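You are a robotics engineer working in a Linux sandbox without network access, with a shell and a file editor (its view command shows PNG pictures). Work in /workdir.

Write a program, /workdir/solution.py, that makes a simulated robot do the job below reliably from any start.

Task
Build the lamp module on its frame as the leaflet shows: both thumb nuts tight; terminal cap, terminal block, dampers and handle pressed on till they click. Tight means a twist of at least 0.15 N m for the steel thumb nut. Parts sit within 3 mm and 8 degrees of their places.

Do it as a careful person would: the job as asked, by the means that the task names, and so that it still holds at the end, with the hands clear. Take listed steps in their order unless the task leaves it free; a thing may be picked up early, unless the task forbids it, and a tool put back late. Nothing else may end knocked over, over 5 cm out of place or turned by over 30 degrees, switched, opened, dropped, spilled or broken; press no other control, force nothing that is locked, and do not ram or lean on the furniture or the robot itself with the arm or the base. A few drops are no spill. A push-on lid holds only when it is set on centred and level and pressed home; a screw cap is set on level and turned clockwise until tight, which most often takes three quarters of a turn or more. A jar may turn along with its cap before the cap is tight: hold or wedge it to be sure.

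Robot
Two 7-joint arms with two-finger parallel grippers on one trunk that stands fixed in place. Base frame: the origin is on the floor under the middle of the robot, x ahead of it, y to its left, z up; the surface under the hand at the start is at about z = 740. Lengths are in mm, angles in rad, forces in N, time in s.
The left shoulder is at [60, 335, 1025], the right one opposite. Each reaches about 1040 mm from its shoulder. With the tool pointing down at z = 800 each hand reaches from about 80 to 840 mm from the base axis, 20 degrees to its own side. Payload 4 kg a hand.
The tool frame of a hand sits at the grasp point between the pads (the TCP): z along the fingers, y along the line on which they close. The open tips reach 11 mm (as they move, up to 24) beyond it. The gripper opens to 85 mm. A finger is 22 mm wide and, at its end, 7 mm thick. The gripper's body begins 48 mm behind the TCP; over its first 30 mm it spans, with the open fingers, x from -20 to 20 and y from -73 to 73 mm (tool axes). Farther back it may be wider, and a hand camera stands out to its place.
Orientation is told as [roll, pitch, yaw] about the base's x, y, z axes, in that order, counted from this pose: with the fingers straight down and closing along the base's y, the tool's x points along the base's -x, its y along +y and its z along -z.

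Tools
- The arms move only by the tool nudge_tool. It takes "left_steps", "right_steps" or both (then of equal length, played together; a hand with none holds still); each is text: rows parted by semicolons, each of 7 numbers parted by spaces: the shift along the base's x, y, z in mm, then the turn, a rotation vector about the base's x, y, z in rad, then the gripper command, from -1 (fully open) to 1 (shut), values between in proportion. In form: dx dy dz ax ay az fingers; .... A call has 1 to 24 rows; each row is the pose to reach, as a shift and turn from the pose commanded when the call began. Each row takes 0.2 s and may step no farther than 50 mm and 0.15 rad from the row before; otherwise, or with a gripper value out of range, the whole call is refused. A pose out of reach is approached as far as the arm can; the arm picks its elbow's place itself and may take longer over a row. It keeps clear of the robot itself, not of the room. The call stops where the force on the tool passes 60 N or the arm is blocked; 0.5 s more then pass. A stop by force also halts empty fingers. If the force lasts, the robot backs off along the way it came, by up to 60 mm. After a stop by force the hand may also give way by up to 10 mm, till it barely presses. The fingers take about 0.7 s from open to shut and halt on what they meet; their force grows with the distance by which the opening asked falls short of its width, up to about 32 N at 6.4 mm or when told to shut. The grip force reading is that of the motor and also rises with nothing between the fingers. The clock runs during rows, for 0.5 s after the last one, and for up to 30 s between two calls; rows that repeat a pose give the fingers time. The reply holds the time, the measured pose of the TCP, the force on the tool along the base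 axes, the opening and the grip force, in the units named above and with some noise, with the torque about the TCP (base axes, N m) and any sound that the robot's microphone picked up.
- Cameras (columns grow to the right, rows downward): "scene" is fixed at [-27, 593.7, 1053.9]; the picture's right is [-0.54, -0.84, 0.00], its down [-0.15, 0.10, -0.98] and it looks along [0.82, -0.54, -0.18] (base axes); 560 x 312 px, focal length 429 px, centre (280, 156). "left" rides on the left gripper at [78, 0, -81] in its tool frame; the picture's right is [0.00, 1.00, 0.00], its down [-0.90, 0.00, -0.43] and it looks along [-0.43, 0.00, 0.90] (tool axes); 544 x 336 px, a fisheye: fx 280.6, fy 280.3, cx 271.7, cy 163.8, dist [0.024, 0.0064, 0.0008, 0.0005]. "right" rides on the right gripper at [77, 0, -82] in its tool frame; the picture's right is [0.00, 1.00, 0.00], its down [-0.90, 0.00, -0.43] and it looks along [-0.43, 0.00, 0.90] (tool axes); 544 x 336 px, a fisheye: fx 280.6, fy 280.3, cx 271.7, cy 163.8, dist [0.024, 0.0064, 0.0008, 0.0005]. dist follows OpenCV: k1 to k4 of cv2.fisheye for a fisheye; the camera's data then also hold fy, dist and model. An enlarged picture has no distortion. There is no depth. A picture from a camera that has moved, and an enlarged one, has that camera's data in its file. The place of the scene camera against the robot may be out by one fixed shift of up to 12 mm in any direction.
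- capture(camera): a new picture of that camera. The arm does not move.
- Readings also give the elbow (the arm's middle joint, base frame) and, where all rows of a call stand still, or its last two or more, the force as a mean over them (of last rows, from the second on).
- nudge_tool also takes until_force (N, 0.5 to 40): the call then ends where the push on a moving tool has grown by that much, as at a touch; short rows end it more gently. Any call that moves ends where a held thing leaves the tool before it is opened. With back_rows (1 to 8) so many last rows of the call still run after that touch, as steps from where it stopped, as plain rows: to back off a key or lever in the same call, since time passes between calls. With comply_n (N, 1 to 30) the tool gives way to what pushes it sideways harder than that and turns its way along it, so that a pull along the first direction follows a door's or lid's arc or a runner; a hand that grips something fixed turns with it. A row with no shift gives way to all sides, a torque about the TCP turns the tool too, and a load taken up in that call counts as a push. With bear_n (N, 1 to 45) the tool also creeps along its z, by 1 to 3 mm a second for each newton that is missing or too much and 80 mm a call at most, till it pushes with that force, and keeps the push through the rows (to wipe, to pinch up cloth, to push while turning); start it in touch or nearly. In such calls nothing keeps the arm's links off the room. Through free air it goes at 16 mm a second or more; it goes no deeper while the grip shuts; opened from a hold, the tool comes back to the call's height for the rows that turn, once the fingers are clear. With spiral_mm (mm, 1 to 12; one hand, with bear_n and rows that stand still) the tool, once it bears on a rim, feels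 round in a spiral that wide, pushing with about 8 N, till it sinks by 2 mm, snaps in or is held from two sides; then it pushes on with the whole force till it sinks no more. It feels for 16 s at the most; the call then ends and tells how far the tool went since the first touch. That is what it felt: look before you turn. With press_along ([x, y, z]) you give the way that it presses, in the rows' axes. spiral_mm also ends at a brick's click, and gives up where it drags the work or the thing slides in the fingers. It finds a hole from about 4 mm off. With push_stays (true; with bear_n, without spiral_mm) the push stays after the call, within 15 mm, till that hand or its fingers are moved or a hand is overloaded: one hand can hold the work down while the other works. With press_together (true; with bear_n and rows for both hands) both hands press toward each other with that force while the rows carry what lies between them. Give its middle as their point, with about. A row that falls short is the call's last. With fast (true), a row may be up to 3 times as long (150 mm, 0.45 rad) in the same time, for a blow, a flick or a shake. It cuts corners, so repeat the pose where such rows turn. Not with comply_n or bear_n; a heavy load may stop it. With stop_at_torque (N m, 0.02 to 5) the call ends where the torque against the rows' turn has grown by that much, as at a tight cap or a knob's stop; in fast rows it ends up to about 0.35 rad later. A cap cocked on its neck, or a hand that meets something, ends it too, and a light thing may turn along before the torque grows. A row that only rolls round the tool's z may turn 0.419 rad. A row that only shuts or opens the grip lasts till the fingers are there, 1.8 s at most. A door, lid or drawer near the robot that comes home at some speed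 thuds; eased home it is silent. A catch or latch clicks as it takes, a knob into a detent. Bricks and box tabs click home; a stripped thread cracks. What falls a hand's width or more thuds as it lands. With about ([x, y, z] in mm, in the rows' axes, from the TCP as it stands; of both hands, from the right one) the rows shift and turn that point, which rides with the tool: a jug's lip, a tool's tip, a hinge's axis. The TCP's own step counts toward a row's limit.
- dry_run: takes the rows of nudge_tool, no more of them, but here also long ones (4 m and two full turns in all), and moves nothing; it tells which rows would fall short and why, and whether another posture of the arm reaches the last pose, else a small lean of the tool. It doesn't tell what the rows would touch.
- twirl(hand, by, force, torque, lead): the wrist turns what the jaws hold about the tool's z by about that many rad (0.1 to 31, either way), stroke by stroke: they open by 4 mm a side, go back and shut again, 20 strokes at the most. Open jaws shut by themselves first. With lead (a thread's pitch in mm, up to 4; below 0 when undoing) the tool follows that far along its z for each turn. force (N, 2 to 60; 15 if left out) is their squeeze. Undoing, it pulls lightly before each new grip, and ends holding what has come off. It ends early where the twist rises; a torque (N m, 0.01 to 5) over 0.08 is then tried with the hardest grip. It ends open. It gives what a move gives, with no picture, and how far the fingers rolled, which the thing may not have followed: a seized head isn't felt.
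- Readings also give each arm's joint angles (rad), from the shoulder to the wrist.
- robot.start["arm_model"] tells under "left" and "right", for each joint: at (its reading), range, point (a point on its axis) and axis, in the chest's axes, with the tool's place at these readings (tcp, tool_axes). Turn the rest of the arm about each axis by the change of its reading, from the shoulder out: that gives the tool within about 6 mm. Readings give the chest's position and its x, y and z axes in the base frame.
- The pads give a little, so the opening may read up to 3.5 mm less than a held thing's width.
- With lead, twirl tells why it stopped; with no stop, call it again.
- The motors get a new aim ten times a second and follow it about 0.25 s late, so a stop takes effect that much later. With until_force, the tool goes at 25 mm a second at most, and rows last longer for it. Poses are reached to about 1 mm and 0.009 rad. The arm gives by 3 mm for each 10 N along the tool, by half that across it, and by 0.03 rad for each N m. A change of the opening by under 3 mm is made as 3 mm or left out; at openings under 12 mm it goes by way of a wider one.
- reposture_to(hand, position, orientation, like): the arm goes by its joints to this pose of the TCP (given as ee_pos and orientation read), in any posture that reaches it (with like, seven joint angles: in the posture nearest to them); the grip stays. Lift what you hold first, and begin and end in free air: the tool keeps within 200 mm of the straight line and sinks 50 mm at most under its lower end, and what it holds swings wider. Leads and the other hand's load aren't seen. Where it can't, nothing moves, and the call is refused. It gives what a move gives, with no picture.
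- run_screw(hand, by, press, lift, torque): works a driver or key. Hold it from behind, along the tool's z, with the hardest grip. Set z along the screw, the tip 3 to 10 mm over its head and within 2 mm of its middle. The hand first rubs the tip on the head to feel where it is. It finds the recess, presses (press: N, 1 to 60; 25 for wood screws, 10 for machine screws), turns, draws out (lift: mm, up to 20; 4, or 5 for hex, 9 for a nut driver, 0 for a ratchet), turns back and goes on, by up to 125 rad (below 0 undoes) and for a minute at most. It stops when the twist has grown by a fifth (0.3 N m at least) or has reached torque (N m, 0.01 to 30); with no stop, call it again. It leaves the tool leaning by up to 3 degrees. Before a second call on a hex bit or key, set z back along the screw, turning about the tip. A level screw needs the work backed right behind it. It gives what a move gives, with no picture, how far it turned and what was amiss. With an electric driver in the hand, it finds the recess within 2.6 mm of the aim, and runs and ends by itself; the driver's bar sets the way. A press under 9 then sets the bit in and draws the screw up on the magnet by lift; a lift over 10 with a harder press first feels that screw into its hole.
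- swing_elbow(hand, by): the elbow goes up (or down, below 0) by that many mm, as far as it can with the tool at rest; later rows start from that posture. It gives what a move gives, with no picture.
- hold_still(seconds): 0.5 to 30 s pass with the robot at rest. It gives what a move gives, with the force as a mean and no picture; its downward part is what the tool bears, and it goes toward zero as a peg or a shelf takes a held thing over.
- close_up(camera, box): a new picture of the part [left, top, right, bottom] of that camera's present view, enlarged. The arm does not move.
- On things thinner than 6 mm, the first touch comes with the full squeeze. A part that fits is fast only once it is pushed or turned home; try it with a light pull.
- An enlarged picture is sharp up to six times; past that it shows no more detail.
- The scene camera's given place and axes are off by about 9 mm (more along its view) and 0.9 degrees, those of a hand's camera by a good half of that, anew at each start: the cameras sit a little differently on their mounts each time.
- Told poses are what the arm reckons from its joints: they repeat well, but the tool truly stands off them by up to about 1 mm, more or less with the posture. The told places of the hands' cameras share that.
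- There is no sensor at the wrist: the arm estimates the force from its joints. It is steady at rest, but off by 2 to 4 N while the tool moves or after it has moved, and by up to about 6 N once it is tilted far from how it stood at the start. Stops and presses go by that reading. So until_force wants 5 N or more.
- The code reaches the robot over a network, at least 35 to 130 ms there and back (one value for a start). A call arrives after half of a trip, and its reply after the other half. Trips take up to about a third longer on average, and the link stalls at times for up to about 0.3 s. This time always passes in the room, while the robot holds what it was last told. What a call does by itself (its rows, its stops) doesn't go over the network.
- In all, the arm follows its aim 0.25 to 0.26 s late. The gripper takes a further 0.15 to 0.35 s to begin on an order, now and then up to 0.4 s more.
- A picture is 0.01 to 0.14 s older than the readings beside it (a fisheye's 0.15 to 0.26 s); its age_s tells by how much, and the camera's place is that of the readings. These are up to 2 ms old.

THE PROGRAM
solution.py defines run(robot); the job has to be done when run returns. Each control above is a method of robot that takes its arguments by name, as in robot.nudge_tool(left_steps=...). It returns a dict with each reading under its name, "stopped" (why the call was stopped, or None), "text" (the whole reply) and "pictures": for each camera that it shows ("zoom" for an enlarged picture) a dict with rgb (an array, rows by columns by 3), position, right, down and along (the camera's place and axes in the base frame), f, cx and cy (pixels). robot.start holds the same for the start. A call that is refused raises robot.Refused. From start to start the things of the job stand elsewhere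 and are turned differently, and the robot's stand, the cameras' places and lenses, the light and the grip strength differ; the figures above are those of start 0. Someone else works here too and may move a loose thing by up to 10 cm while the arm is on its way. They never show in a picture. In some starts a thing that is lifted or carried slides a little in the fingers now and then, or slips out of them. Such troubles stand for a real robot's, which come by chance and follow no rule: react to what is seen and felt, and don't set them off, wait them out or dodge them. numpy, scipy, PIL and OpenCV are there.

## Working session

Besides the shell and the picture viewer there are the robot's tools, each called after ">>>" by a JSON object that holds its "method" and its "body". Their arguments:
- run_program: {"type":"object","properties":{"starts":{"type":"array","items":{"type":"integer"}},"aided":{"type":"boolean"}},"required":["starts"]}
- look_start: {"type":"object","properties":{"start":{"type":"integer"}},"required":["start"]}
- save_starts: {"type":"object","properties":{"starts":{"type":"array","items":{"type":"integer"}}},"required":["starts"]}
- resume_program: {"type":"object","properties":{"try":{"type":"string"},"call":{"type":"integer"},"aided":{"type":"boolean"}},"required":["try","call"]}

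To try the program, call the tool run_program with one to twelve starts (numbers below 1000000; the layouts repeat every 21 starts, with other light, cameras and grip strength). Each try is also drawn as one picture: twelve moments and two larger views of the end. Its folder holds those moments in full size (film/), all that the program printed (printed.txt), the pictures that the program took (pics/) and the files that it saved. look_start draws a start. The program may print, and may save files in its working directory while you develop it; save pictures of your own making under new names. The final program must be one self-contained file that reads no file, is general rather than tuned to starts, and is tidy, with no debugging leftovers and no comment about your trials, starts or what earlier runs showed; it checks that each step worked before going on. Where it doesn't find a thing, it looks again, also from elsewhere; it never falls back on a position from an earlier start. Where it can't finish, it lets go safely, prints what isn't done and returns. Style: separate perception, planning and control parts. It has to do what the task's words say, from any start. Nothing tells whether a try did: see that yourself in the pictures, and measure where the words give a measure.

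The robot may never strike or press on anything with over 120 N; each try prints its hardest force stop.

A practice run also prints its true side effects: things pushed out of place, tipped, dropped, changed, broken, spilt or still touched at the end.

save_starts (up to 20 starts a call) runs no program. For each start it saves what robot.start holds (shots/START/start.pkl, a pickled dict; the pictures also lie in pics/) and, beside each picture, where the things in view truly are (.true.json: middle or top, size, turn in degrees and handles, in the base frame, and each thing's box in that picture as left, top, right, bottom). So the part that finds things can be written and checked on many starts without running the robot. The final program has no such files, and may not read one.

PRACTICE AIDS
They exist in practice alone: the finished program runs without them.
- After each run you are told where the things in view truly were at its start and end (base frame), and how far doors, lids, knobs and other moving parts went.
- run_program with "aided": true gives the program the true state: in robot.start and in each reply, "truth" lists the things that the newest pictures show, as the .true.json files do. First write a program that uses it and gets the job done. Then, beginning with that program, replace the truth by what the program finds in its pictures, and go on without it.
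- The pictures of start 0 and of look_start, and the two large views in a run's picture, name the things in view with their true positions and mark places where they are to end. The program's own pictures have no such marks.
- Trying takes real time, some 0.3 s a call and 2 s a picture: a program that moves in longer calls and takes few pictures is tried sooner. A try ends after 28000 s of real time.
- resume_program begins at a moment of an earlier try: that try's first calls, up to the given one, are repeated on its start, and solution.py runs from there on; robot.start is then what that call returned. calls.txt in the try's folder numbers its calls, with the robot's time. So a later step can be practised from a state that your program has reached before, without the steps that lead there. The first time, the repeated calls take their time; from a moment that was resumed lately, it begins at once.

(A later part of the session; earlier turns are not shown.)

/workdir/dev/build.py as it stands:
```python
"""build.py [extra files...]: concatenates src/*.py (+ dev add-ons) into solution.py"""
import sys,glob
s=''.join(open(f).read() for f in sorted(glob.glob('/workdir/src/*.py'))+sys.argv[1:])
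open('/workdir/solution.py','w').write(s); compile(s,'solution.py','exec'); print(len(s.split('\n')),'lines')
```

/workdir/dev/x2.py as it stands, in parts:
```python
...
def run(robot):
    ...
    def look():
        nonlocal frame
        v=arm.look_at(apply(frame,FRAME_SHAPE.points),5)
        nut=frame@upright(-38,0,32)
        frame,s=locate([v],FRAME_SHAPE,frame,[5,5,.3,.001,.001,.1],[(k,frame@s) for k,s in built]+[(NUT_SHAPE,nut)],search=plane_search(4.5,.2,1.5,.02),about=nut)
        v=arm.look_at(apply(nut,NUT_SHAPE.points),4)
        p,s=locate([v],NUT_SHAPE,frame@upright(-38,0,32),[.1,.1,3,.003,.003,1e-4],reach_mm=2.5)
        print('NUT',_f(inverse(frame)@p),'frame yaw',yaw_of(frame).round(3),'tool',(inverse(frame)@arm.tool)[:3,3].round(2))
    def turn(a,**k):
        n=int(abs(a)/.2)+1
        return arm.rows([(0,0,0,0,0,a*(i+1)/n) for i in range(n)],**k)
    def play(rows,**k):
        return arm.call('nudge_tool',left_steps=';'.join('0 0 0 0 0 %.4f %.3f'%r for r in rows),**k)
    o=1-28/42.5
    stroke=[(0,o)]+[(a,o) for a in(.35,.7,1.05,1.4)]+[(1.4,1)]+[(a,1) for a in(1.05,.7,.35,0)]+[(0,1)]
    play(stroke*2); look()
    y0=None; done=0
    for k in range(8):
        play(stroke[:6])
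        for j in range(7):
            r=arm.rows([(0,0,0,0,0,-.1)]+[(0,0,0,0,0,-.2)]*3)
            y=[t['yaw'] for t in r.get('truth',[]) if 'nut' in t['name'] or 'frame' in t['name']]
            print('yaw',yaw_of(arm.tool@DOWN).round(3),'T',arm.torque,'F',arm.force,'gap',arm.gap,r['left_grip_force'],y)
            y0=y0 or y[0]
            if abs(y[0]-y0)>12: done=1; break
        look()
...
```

```bash
cd /workdir && grep -v "fit@" runs/012_start18/printed.txt | cut -c1-330
```

```text
NUT (-37.79 0.16 30.15 | -0.000 0.003 0.000) frame yaw -1.299 tool [-37.45   0.26  76.7 ]
yaw 2.341 T [ 0.19 -0.14  0.15] F [-1.1 -2.   0.7] gap 21.1 39.2 [-75.0, -115.0, -73.0]
yaw 2.143 T [ 0.11  0.09 -0.02] F [-0.6 -0.8  0.3] gap 21.1 39.1 [-75.0, -126.0, -73.0]
yaw 1.942 T [ 0.02  0.07 -0.08] F [-0.3 -0.9  0.5] gap 21.1 38.9 [-75.0, -137.0, -73.0]
yaw 1.745 T [0.32 0.13 0.03] F [ 0.  -1.9  1. ] gap 21.1 38.8 [-75.0, -149.0, -73.0]
yaw 1.543 T [ 0.19 -0.22  0.01] F [-1.5 -2.   0. ] gap 21.1 38.9 [-75.0, -160.0, -73.0]
yaw 1.346 T [ 0.18 -0.19  0.02] F [-0.1 -1.4  0.7] gap 21.1 38.7 [-75.0, -172.0, -73.0]
yaw 1.145 T [ 0.27 -0.14 -0.09] F [-0.9 -2.4 -0.5] gap 21.1 38.6 [-75.0, 177.0, -73.0]
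NUT (-37.77 0.20 29.93 | -0.000 0.002 0.000) frame yaw -1.31 tool [-3.789e+01  2.000e-02  7.641e+01]
yaw 2.346 T [ 0.34  0.07 -0.11] F [ 0.6 -2.4  0. ] gap 22.3 38.8 [-75.0, 165.0, -73.0]
yaw 2.143 T [ 0.31 -0.09 -0.06] F [-1.  -1.5  0.6] gap 22.1 38.1 [-75.0, 153.0, -73.0]
yaw 1.941 T [ 0.07 -0.2  -0.03] F [-0.1 -0.1  0. ] gap 21.1 38.3 [-75.0, 135.0, -73.0]
yaw 1.744 T [ 0.37 -0.13 -0.07] F [-0.4 -1.6 -0.1] gap 21.1 39.2 [-75.0, 123.0, -73.0]
yaw 1.541 T [ 0.41 -0.14  0.06] F [-1.  -2.7  0.1] gap 21.1 38.6 [-75.0, 112.0, -73.0]
yaw 1.341 T [ 0.    0.07 -0.04] F [ 0.4 -0.6  0.5] gap 21.1 39.0 [-75.0, 100.0, -73.0]
yaw 1.147 T [ 0.07 -0.11  0.01] F [-0.4 -0.9 -0.1] gap 21.1 38.9 [-75.0, 89.0, -73.0]
NUT (-37.85 0.12 29.84 | -0.001 0.003 0.000) frame yaw -1.308 tool [-37.71  -0.22  76.91]
yaw 2.344 T [ 0.14 -0.07  0.05] F [-0.2 -0.4 -0.8] gap 22.3 38.7 [-75.0, 77.0, -73.0]
yaw 2.143 T [ 0.05 -0.08  0.05] F [ 0.1 -0.2  0.4] gap 22.3 38.5 [-75.0, 66.0, -73.0]
yaw 1.944 T [ 0.08 -0.14  0.01] F [-0.5 -0.8  0.1] gap 22.3 39.1 [-75.0, 54.0, -73.0]
yaw 1.742 T [ 0.3  -0.03  0.  ] F [-0.4 -2.   0.1] gap 22.3 38.9 [-75.0, 43.0, -73.0]
yaw 1.543 T [ 0.19 -0.19  0.12] F [-1.1 -1.4  0.4] gap 22.3 38.7 [-75.0, 31.0, -73.0]
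yaw 1.342 T [ 0.34 -0.14  0.11] F [-0.1 -0.7  1. ] gap 22.3 39.2 [-75.0, 20.0, -73.0]
yaw 1.143 T [ 0.18 -0.19 -0.08] F [-0.7  0.2 -0.2] gap 22.3 38.9 [-75.0, 8.0, -73.0]
NUT (-37.81 0.19 29.65 | -0.000 0.003 0.000) frame yaw -1.307 tool [-38.2    0.46  77.05]
yaw 2.346 T [0.22 0.21 0.04] F [ 0.5 -1.7  0.6] gap 22.8 38.6 [-75.0, -3.0, -73.0]
yaw 2.144 T [ 0.15 -0.08 -0.01] F [-0.6 -0.8 -0.4] gap 22.8 39.3 [-75.0, -15.0, -73.0]
yaw 1.943 T [ 0.09  0.21 -0.06] F [ 0.7 -1.4  0.7] gap 22.8 38.9 [-75.0, -27.0, -73.0]
yaw 1.742 T [ 0.   -0.13  0.08] F [-1.3 -1.1  0.8] gap 22.8 39.3 [-75.0, -38.0, -73.0]
yaw 1.541 T [ 0.26 -0.01 -0.11] F [ 0.1 -1.3  0.9] gap 22.8 39.1 [-75.0, -50.0, -73.0]
yaw 1.34 T [ 0.44 -0.07 -0.07] F [-0.7 -2.3 -1.4] gap 22.8 38.8 [-75.0, -61.0, -73.0]
yaw 1.143 T [0.1  0.04 0.12] F [ 0.4 -1.1  0.8] gap 22.8 39.1 [-75.0, -72.0, -73.0]
NUT (-37.79 0.22 29.46 | 0.000 0.003 0.000) frame yaw -1.304 tool [-38.26   0.67  76.61]
yaw 2.343 T [-0.07 -0.01 -0.08] F [ 0.1  0.5 -0.3] gap 22.8 38.8 [-75.0, -84.0, -73.0]
yaw 2.14 T [ 0.14 -0.06 -0.04] F [-0.9 -1.  -0.3] gap 22.8 38.3 [-75.0, -96.0, -73.0]
yaw 1.944 T [0.22 0.01 0.  ] F [ 0.3 -2.   0. ] gap 22.8 37.9 [-75.0, -107.0, -73.0]
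yaw 1.738 T [ 0.01 -0.01 -0.16] F [-0.7 -0.5 -1.7] gap 22.8 38.6 [-75.0, -119.0, -73.0]
yaw 1.545 T [0.22 0.02 0.09] F [-0.4 -2.3 -0.5] gap 22.8 39.2 [-75.0, -130.0, -73.0]
yaw 1.34 T [-0.11 -0.28 -0.03] F [-1.4  1.   0.1] gap 22.8 38.7 [-75.0, -141.0, -73.0]
yaw 1.138 T [ 0.1  -0.09 -0.09] F [-0.5 -0.9 -1. ] gap 22.8 38.8 [-75.0, -153.0, -73.0]
NUT (-37.80 0.18 29.34 | -0.000 0.002 0.000) frame yaw -1.305 tool [-37.63   0.22  77.12]
yaw 2.342 T [ 0.34 -0.02 -0.02] F [-1.3 -2.2 -0.1] gap 21.1 38.8 [-75.0, -157.0, -73.0]
yaw 2.14 T [ 0.22 -0.23 -0.02] F [-1.2 -2.2 -0.1] gap 21.1 39.0 [-75.0, -169.0, -73.0]
yaw 1.944 T [ 0.06 -0.23  0.09] F [-1.8 -1.2 -0.4] gap 21.1 38.7 [-75.0, 180.0, -73.0]
yaw 1.74 T [ 0.09 -0.25 -0.05] F [-1.1 -1.1 -0.7] gap 21.1 38.7 [-75.0, 168.0, -73.0]
yaw 1.541 T [ 0.09 -0.07  0.  ] F [-0.2 -0.8 -0.9] gap 21.1 38.4 [-75.0, 157.0, -73.0]
yaw 1.344 T [ 0.06 -0.06 -0.06] F [-0.2 -1.2  0.1] gap 21.1 39.0 [-75.0, 145.0, -73.0]
yaw 1.144 T [ 0.3   0.1  -0.08] F [ 0.7 -2.6 -0.7] gap 21.1 38.9 [-75.0, 134.0, -73.0]
NUT (-37.82 0.23 29.08 | -0.000 0.003 0.000) frame yaw -1.306 tool [-38.17   0.56  76.99]
yaw 2.342 T [ 0.14 -0.24 -0.07] F [-1.3 -1.8  1.1] gap 22.3 39.0 [-75.0, 122.0, -73.0]
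yaw 2.14 T [ 0.   -0.12 -0.04] F [-0.9 -0.6  0.9] gap 22.3 38.3 [-75.0, 110.0, -73.0]
yaw 1.939 T [ 0.13 -0.12  0.03] F [-0.8 -1.3  0.7] gap 22.3 38.8 [-75.0, 99.0, -73.0]
yaw 1.742 T [ 0.36 -0.2  -0.01] F [-0.5 -1.9  0.3] gap 22.3 38.7 [-75.0, 88.0, -73.0]
yaw 1.539 T [ 0.04 -0.08  0.  ] F [ 0.  -1.3  0.3] gap 22.3 39.3 [-75.0, 76.0, -73.0]
yaw 1.344 T [ 0.27 -0.11  0.  ] F [-1.4 -2.6  0.4] gap 22.3 38.7 [-75.0, 65.0, -73.0]
yaw 1.145 T [-0.05  0.07  0.1 ] F [-0.2 -0.7  1. ] gap 22.3 38.7 [-75.0, 53.0, -73.0]
NUT (-37.84 0.15 28.93 | -0.001 0.004 0.000) frame yaw -1.307 tool [-38.09   0.51  77.19]
yaw 2.341 T [ 0.17 -0.18  0.04] F [-1.  -1.8  0.8] gap 22.8 39.0 [-75.0, 41.0, -73.0]
yaw 2.14 T [ 0.06 -0.17  0.01] F [-1.6 -0.4  0.2] gap 22.8 38.6 [-75.0, 30.0, -73.0]
yaw 1.943 T [ 0.1  -0.02 -0.05] F [ 0.2 -1.  -0.7] gap 22.8 38.9 [-75.0, 19.0, -73.0]
yaw 1.738 T [ 0.19 -0.24 -0.05] F [-1.6 -2.6  0.1] gap 22.8 38.2 [-75.0, 7.0, -73.0]
yaw 1.541 T [ 0.18  0.15 -0.1 ] F [ 0.5 -1.5  0.6] gap 22.8 39.2 [-75.0, -4.0, -73.0]
yaw 1.342 T [ 0.17 -0.12  0.03] F [-0.1 -1.6 -0.9] gap 22.8 39.0 [-75.0, -16.0, -73.0]
yaw 1.14 T [ 0.16  0.   -0.09] F [-0.3 -1.6  0.4] gap 22.8 38.8 [-75.0, -27.0, -73.0]
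NUT (-37.84 0.19 28.68 | 0.000 0.003 0.000) frame yaw -1.307 tool [-37.73   0.15  77.38]
back yaw 1.19 T [ 0.27 -0.14 -0.12] F [-0.3 -2.2 -0.1] gap 22.8 38.4 [-75.0, -24.0, -73.0]
back yaw 1.235 T [ 0.26 -0.24  0.  ] F [-0.8 -1.7  0.2] gap 22.8 39.1 [-75.0, -22.0, -73.0]
back yaw 1.293 T [0.2  0.14 0.03] F [ 1.  -1.2 -0.5] gap 22.8 39.0 [-75.0, -19.0, -73.0]
[0.22 0.17 0.02]
NUT (-37.81 0.23 28.66 | -0.001 0.002 0.000) frame yaw -1.307 tool [-3.745e+01  7.000e-02  7.758e+01]
```

```bash
cd /workdir && tail -12 runs/012_start18/calls.txt
python3 - <<'EOF'
s=open('dev/x2.py').read()
s=s.replace("    play(stroke*2); look()\n","    look()\n").replace("for k in range(8):","for k in range(10):")
open('dev/x2.py','w').write(s)
EOF
python3 dev/build.py dev/state9.py dev/x2.py dev/devhooks.py
```

```text
277 441.4 s nudge_tool
278 442.8 s nudge_tool
279 443.9 s hold_still
280 443.9 s close_up
281 444.2 s close_up
282 445.4 s nudge_tool
283 446.6 s nudge_tool
284 447.8 s nudge_tool
285 449.0 s nudge_tool
286 450.1 s hold_still
287 450.2 s close_up
288 450.4 s close_up
958 lines
```

>>> {"method": "resume_program", "body": {"try": "012_start18", "call": 278, "aided": true}}

```text
start 18: the program ran to its end; ended at 505 s after 50 calls; force stops 0; side effects: none; picture: runs/013_start18/film.png
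truly, at the start (base frame, mm): lamp frame middle [658.0, 27.0, 759.0], turned -74.0 degrees; front glass middle [615.0, 191.0, 745.0], turned -55.0 degrees; vent screen middle [770.0, -110.0, 762.0], turned -8.0 degrees; vent screen middle [765.0, -144.0, 762.0], turned -8.0 degrees; reflector lamp middle [804.0, 99.0, 768.0], turned -78.0 degrees; clamp plate middle [746.0, 285.0, 747.0], turned -99.0 degrees; air duct middle [760.0, -182.0, 764.0], turned -8.0 degrees; hour counter card middle [755.0, -219.0, 762.0], turned -8.0 degrees; steel thumb nut middle [610.0, 275.0, 755.0], turned -66.0 degrees; blue damper middle [555.0, 9.0, 748.0], turned -84.0 degrees; steel thumb nut middle [673.0, 342.0, 755.0], turned -73.0 degrees; blue damper middle [578.0, -116.0, 748.0], turned -86.0 degrees; terminal cap middle [724.0, 190.0, 748.0], turned -121.0 degrees; terminal block middle [800.0, -46.0, 752.0], turned -127.0 degrees; lamp handle middle [631.0, -240.0, 759.0], turned -113.0 degrees; slotted parts holder middle [762.0, -164.0, 748.0], turned -98.0 degrees
truly, at the end (base frame, mm): lamp frame middle [643.0, 25.0, 759.0], turned -95.0 degrees; vent screen middle [607.0, 32.0, 760.0], turned -95.0 degrees; vent screen middle [679.0, 25.0, 760.0], turned -95.0 degrees; reflector lamp middle [643.0, 29.0, 788.0], turned -95.0 degrees; clamp plate middle [642.0, 29.0, 775.0], turned -95.0 degrees; air duct middle [760.0, -182.0, 764.0], turned -8.0 degrees; hour counter card middle [755.0, -219.0, 762.0], turned -8.0 degrees; steel thumb nut middle [646.0, 66.0, 783.0], turned 85.0 degrees; blue damper middle [555.0, 9.0, 748.0], turned -84.0 degrees; blue damper middle [578.0, -116.0, 748.0], turned -86.0 degrees; terminal cap middle [724.0, 190.0,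 748.0], turned -121.0 degrees; terminal block middle [800.0, -46.0, 752.0], turned -127.0 degrees; lamp handle middle [631.0, -240.0, 759.0], turned -113.0 degrees; slotted parts holder middle [763.0, -164.0, 748.0], turned -98.0 degrees; lamp module leaflet middle [970.0, -77.0, 873.0], turned -87.0 degrees
-0.21  0.01] F [-0.9 -0.5 -0.4] gap 21.1 38.7 [-75.0, 178.0]
    fit@23 frame (656.16 28.50 740.64 | -0.001 0.005 -1.313) d=[ 0.07 -0.42  0.1 ] turn=[-0.    -0.    -0.005] s=0.81
    fit@24 nut (646.59 65.27 768.98 | 0.001 0.006 -1.313) d=[ 0.17 -0.13 -3.47] turn=[-0.001  0.002  0.   ] s=0.53
NUT (-37.84 0.13 28.53 | -0.001 0.002 0.000) frame yaw -1.313 tool [-38.07   0.47  76.55]
yaw 2.344 T [ 0.08 -0.18  0.06] F [-0.9 -0.5 -0.7] gap 22.3 38.8 [-75.0, 166.0]
yaw 2.143 T [ 0.11 -0.12  0.05] F [-0.5 -0.8 -0.1] gap 22.3 39.0 [-75.0, 155.0]
yaw 1.944 T [ 0.11 -0.06  0.1 ] F [-0.2 -0.9 -0.1] gap 22.3 39.2 [-75.0, 143.0]
yaw 1.742 T [ 0.2  -0.08  0.1 ] F [-0.4 -1.7  1.6] gap 22.3 38.2 [-75.0, 132.0]
yaw 1.546 T [ 0.15 -0.18  0.15] F [-0.4 -1.  -0.1] gap 22.3 39.0 [-75.0, 120.0]
yaw 1.342 T [-0.06 -0.09  0.07] F [-0.8 -0.7 -0.7] gap 22.3 39.0 [-77.0, 109.0]
yaw 1.139 T [ 0.03 -0.07  0.19] F [-0.2 -0.8  0.4] gap 22.3 38.5 [-81.0, 98.0]
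    fit@34 frame (652.20 27.86 740.73 | -0.001 0.005 -1.419) d=[-3.96 -0.64  0.09] turn=[ 0.    -0.    -0.106] s=0.78
    fit@35 nut (646.58 65.46 768.88 | 0.001 0.007 -1.419) d=[ 0.17 -0.12 -3.66] turn=[-0.002  0.002  0.   ] s=0.53
NUT (-37.87 0.15 28.34 | -0.002 0.002 0.000) frame yaw -1.419 tool [-38.15   0.36  76.86]
yaw 2.34 T [ 0.07 -0.11  0.  ] F [-1.  -0.8 -0.7] gap 22.8 38.6 [-81.0, 96.0]
yaw 2.14 T [ 0.27 -0.17  0.03] F [-1.4 -1.8  0.1] gap 21.6 39.0 [-81.0, 97.0]
yaw 1.942 T [ 0.27 -0.13  0.  ] F [-0.5 -2.3 -0.1] gap 21.1 38.9 [-87.0, 89.0]
yaw 1.742 T [0.13 0.22 0.09] F [ 0.8 -0.7 -1.4] gap 21.1 38.8 [-96.0, 78.0]
    fit@42 frame (642.38 23.38 741.07 | -0.001 0.005 -1.632) d=[-9.82 -4.49  0.35] turn=[ 0.    -0.001 -0.213] s=0.40
    fit@43 nut (644.64 61.45 773.19 | -0.001 0.006 -1.632) d=[-0.02 -0.01  0.3 ] turn=[-0.001 -0.     0.   ] s=0.10
NUT (-37.99 -0.02 32.30 | -0.001 -0.000 -0.000) frame yaw -1.632 tool [-42.34   1.73  77.13]
back yaw 1.787 T [ 0.24 -0.16 -0.02] F [-0.6 -1.1 -0.4] gap 21.1 38.9 [-96.0, 80.0]
back yaw 1.839 T [ 0.27 -0.1  -0.09] F [-0.4 -1.8  0.9] gap 21.1 39.0 [-96.0, 82.0]
back yaw 1.888 T [ 0.13 -0.02 -0.08] F [ 0.  -2.   0.8] gap 21.1 38.9 [-95.0, 85.0]
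[ 0.14 -0.03 -0.04]
    fit@49 frame (643.30 27.42 740.73 | -0.001 0.005 -1.662) d=[ 0.92  4.04 -0.35] turn=[ 0.   -0.   -0.03] s=0.76
    fit@50 nut (646.64 65.25 768.77 | -0.002 0.006 -1.662) d=[-0.08 -0.17 -3.78] turn=[-0.002 -0.001  0.   ] s=0.47
NUT (-37.84 -0.07 28.22 | -0.002 -0.001 -0.000) frame yaw -1.662 tool [-37.75  -0.25  77.55]
```

```bash
cd /workdir && grep -v "fit@" runs/013_start18/printed.txt | cut -c1-330
```

```text
NUT (-37.82 0.18 28.76 | -0.000 0.004 0.000) frame yaw -1.307 tool [-37.7    0.25  77.22]
yaw 2.342 T [ 0.15 -0.07 -0.05] F [-0.6 -0.4  1.1] gap 22.8 39.0 [-75.0, -39.0]
yaw 2.138 T [ 0.05 -0.21  0.04] F [-1.4 -0.7  2.1] gap 22.8 39.0 [-75.0, -50.0]
yaw 1.941 T [ 0.19 -0.32  0.22] F [-1.9 -1.4  1.4] gap 22.8 38.4 [-75.0, -61.0]
yaw 1.74 T [ 0.15 -0.05 -0.07] F [-0.4 -1.9  2.1] gap 22.8 38.6 [-75.0, -73.0]
yaw 1.54 T [ 0.12 -0.05  0.1 ] F [-0.2 -1.1  2.7] gap 22.8 38.8 [-75.0, -84.0]
yaw 1.338 T [ 0.11 -0.26 -0.08] F [-2.  -0.7  3.5] gap 22.8 38.8 [-75.0, -96.0]
yaw 1.141 T [ 0.21 -0.09  0.1 ] F [-1.3 -1.   2.5] gap 22.8 38.9 [-75.0, -107.0]
NUT (-37.80 0.18 28.54 | -0.001 0.002 0.000) frame yaw -1.308 tool [-37.64   0.2   77.74]
yaw 2.34 T [ 0.05 -0.25 -0.02] F [-1.5 -0.3  0.3] gap 21.1 39.0 [-75.0, -114.0]
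yaw 2.14 T [-0.07  0.01  0.06] F [ 0.2 -0.2 -0.4] gap 21.1 38.9 [-75.0, -125.0]
yaw 1.941 T [ 0.05  0.22 -0.01] F [ 1.3 -0.6  0.2] gap 21.1 38.6 [-75.0, -136.0]
yaw 1.745 T [0.08 0.09 0.12] F [ 0.2 -1.   0. ] gap 21.1 38.5 [-75.0, -148.0]
yaw 1.543 T [ 0.24 -0.24  0.08] F [-1.7 -1.7 -0.6] gap 21.1 38.4 [-75.0, -159.0]
yaw 1.339 T [ 0.18 -0.16 -0.02] F [-0.5 -1.  -0.2] gap 21.1 38.7 [-75.0, -171.0]
yaw 1.14 T [ 0.19 -0.21  0.01] F [-0.9 -0.5 -0.4] gap 21.1 38.7 [-75.0, 178.0]
NUT (-37.84 0.13 28.53 | -0.001 0.002 0.000) frame yaw -1.313 tool [-38.07   0.47  76.55]
yaw 2.344 T [ 0.08 -0.18  0.06] F [-0.9 -0.5 -0.7] gap 22.3 38.8 [-75.0, 166.0]
yaw 2.143 T [ 0.11 -0.12  0.05] F [-0.5 -0.8 -0.1] gap 22.3 39.0 [-75.0, 155.0]
yaw 1.944 T [ 0.11 -0.06  0.1 ] F [-0.2 -0.9 -0.1] gap 22.3 39.2 [-75.0, 143.0]
yaw 1.742 T [ 0.2  -0.08  0.1 ] F [-0.4 -1.7  1.6] gap 22.3 38.2 [-75.0, 132.0]
yaw 1.546 T [ 0.15 -0.18  0.15] F [-0.4 -1.  -0.1] gap 22.3 39.0 [-75.0, 120.0]
yaw 1.342 T [-0.06 -0.09  0.07] F [-0.8 -0.7 -0.7] gap 22.3 39.0 [-77.0, 109.0]
yaw 1.139 T [ 0.03 -0.07  0.19] F [-0.2 -0.8  0.4] gap 22.3 38.5 [-81.0, 98.0]
NUT (-37.87 0.15 28.34 | -0.002 0.002 0.000) frame yaw -1.419 tool [-38.15   0.36  76.86]
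yaw 2.34 T [ 0.07 -0.11  0.  ] F [-1.  -0.8 -0.7] gap 22.8 38.6 [-81.0, 96.0]
yaw 2.14 T [ 0.27 -0.17  0.03] F [-1.4 -1.8  0.1] gap 21.6 39.0 [-81.0, 97.0]
yaw 1.942 T [ 0.27 -0.13  0.  ] F [-0.5 -2.3 -0.1] gap 21.1 38.9 [-87.0, 89.0]
yaw 1.742 T [0.13 0.22 0.09] F [ 0.8 -0.7 -1.4] gap 21.1 38.8 [-96.0, 78.0]
NUT (-37.99 -0.02 32.30 | -0.001 -0.000 -0.000) frame yaw -1.632 tool [-42.34   1.73  77.13]
back yaw 1.787 T [ 0.24 -0.16 -0.02] F [-0.6 -1.1 -0.4] gap 21.1 38.9 [-96.0, 80.0]
back yaw 1.839 T [ 0.27 -0.1  -0.09] F [-0.4 -1.8  0.9] gap 21.1 39.0 [-96.0, 82.0]
back yaw 1.888 T [ 0.13 -0.02 -0.08] F [ 0.  -2.   0.8] gap 21.1 38.9 [-95.0, 85.0]
[ 0.14 -0.03 -0.04]
NUT (-37.84 -0.07 28.22 | -0.002 -0.001 -0.000) frame yaw -1.662 tool [-37.75  -0.25  77.55]
```

```bash
cd /workdir && ls -la . src dev && wc -l src/* dev/*.py
```

```text
.:
total 88
drwxr-xr-x  8 agent agent  4096 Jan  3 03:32 .
drwxr-xr-x 22 root  root   4096 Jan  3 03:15 ..
drwxr-xr-x  2 agent agent  4096 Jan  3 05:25 dev
drwxr-xr-x  2 agent agent  4096 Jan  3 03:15 pics
drwxr-xr-x 14 agent agent  4096 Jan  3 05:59 runs
drwxr-xr-x 22 agent agent  4096 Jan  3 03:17 shots
-rw-r--r--  1 agent agent 49203 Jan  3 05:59 solution.py
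drwxr-xr-x  2 agent agent  4096 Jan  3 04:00 src
drwxr-xr-x  3 agent agent  4096 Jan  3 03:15 start0

dev:
total 112
drwxr-xr-x 2 agent agent 4096 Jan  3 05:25 .
drwxr-xr-x 8 agent agent 4096 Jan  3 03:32 ..
-rw-r--r-- 1 agent agent 2105 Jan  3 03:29 ba0.py
-rw-r--r-- 1 agent agent 1229 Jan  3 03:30 ba1.py
-rw-r--r-- 1 agent agent  301 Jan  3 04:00 build.py
-rw-r--r-- 1 agent agent 1514 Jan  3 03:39 cal1.py
-rw-r--r-- 1 agent agent 3020 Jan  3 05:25 devhooks.py
-rw-r--r-- 1 agent agent 1621 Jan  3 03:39 dfing.py
-rw-r--r-- 1 agent agent 1372 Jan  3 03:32 dframe.py
-rw-r--r-- 1 agent agent 1725 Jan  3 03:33 dframe2.py
-rw-r--r-- 1 agent agent 3204 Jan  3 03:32 dims.py
-rw-r--r-- 1 agent agent 3343 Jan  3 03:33 dparts.py
-rw-r--r-- 1 agent agent 2746 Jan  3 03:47 dparts2.py
-rw-r--r-- 1 agent agent  364 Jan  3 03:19 e1.py
-rw-r--r-- 1 agent agent  966 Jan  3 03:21 e2.py
-rw-r--r-- 1 agent agent 2095 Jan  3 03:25 e3.py
-rw-r--r-- 1 agent agent 2471 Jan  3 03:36 e4.py
-rw-r--r-- 1 agent agent  443 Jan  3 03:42 e5.py
-rw-r--r-- 1 agent agent 2049 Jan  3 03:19 explib.py
-rw-r--r-- 1 agent agent  928 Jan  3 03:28 geo.py
-rw-r--r-- 1 agent agent 1391 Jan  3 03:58 lib.py
-rw-r--r-- 1 agent agent  594 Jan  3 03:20 mont.py
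-rw-r--r-- 1 agent agent 2121 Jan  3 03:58 p1.py
-rw-r--r-- 1 agent agent 2540 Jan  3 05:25 state9.py
-rw-r--r-- 1 agent agent  760 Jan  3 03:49 t1.py
-rw-r--r-- 1 agent agent 5805 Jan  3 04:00 x1.py
-rw-r--r-- 1 agent agent 2066 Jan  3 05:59 x2.py

src:
total 64
drwxr-xr-x 2 agent agent 4096 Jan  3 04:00 .
drwxr-xr-x 8 agent agent 4096 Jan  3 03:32 ..
-rw-r--r-- 1 agent agent 6935 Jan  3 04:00 a_base.py
-rw-r--r-- 1 agent agent 5990 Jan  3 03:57 b_models.py
-rw-r--r-- 1 agent agent 3090 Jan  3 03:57 b_parts.py
-rw-r--r-- 1 agent agent 8484 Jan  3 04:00 c_view.py
-rw-r--r-- 1 agent agent 2465 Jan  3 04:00 d_find.py
-rw-r--r-- 1 agent agent 9240 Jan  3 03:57 f_plan.py
-rw-r--r-- 1 agent agent 5373 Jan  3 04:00 g_arm.py
  178 src/a_base.py
  105 src/b_models.py
   64 src/b_parts.py
  154 src/c_view.py
   50 src/d_find.py
  199 src/f_plan.py
  110 src/g_arm.py
   40 dev/ba0.py
   17 dev/ba1.py
    4 dev/build.py
   29 dev/cal1.py
   53 dev/devhooks.py
   27 dev/dfing.py
   16 dev/dframe.py
   26 dev/dframe2.py
   52 dev/dims.py
   37 dev/dparts.py
   27 dev/dparts2.py
   10 dev/e1.py
   23 dev/e2.py
   36 dev/e3.py
   44 dev/e4.py
   11 dev/e5.py
   47 dev/explib.py
   21 dev/geo.py
   24 dev/lib.py
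   11 dev/mont.py
   29 dev/p1.py
    3 dev/state9.py
   11 dev/t1.py
   89 dev/x1.py
   41 dev/x2.py
 1588 total
```

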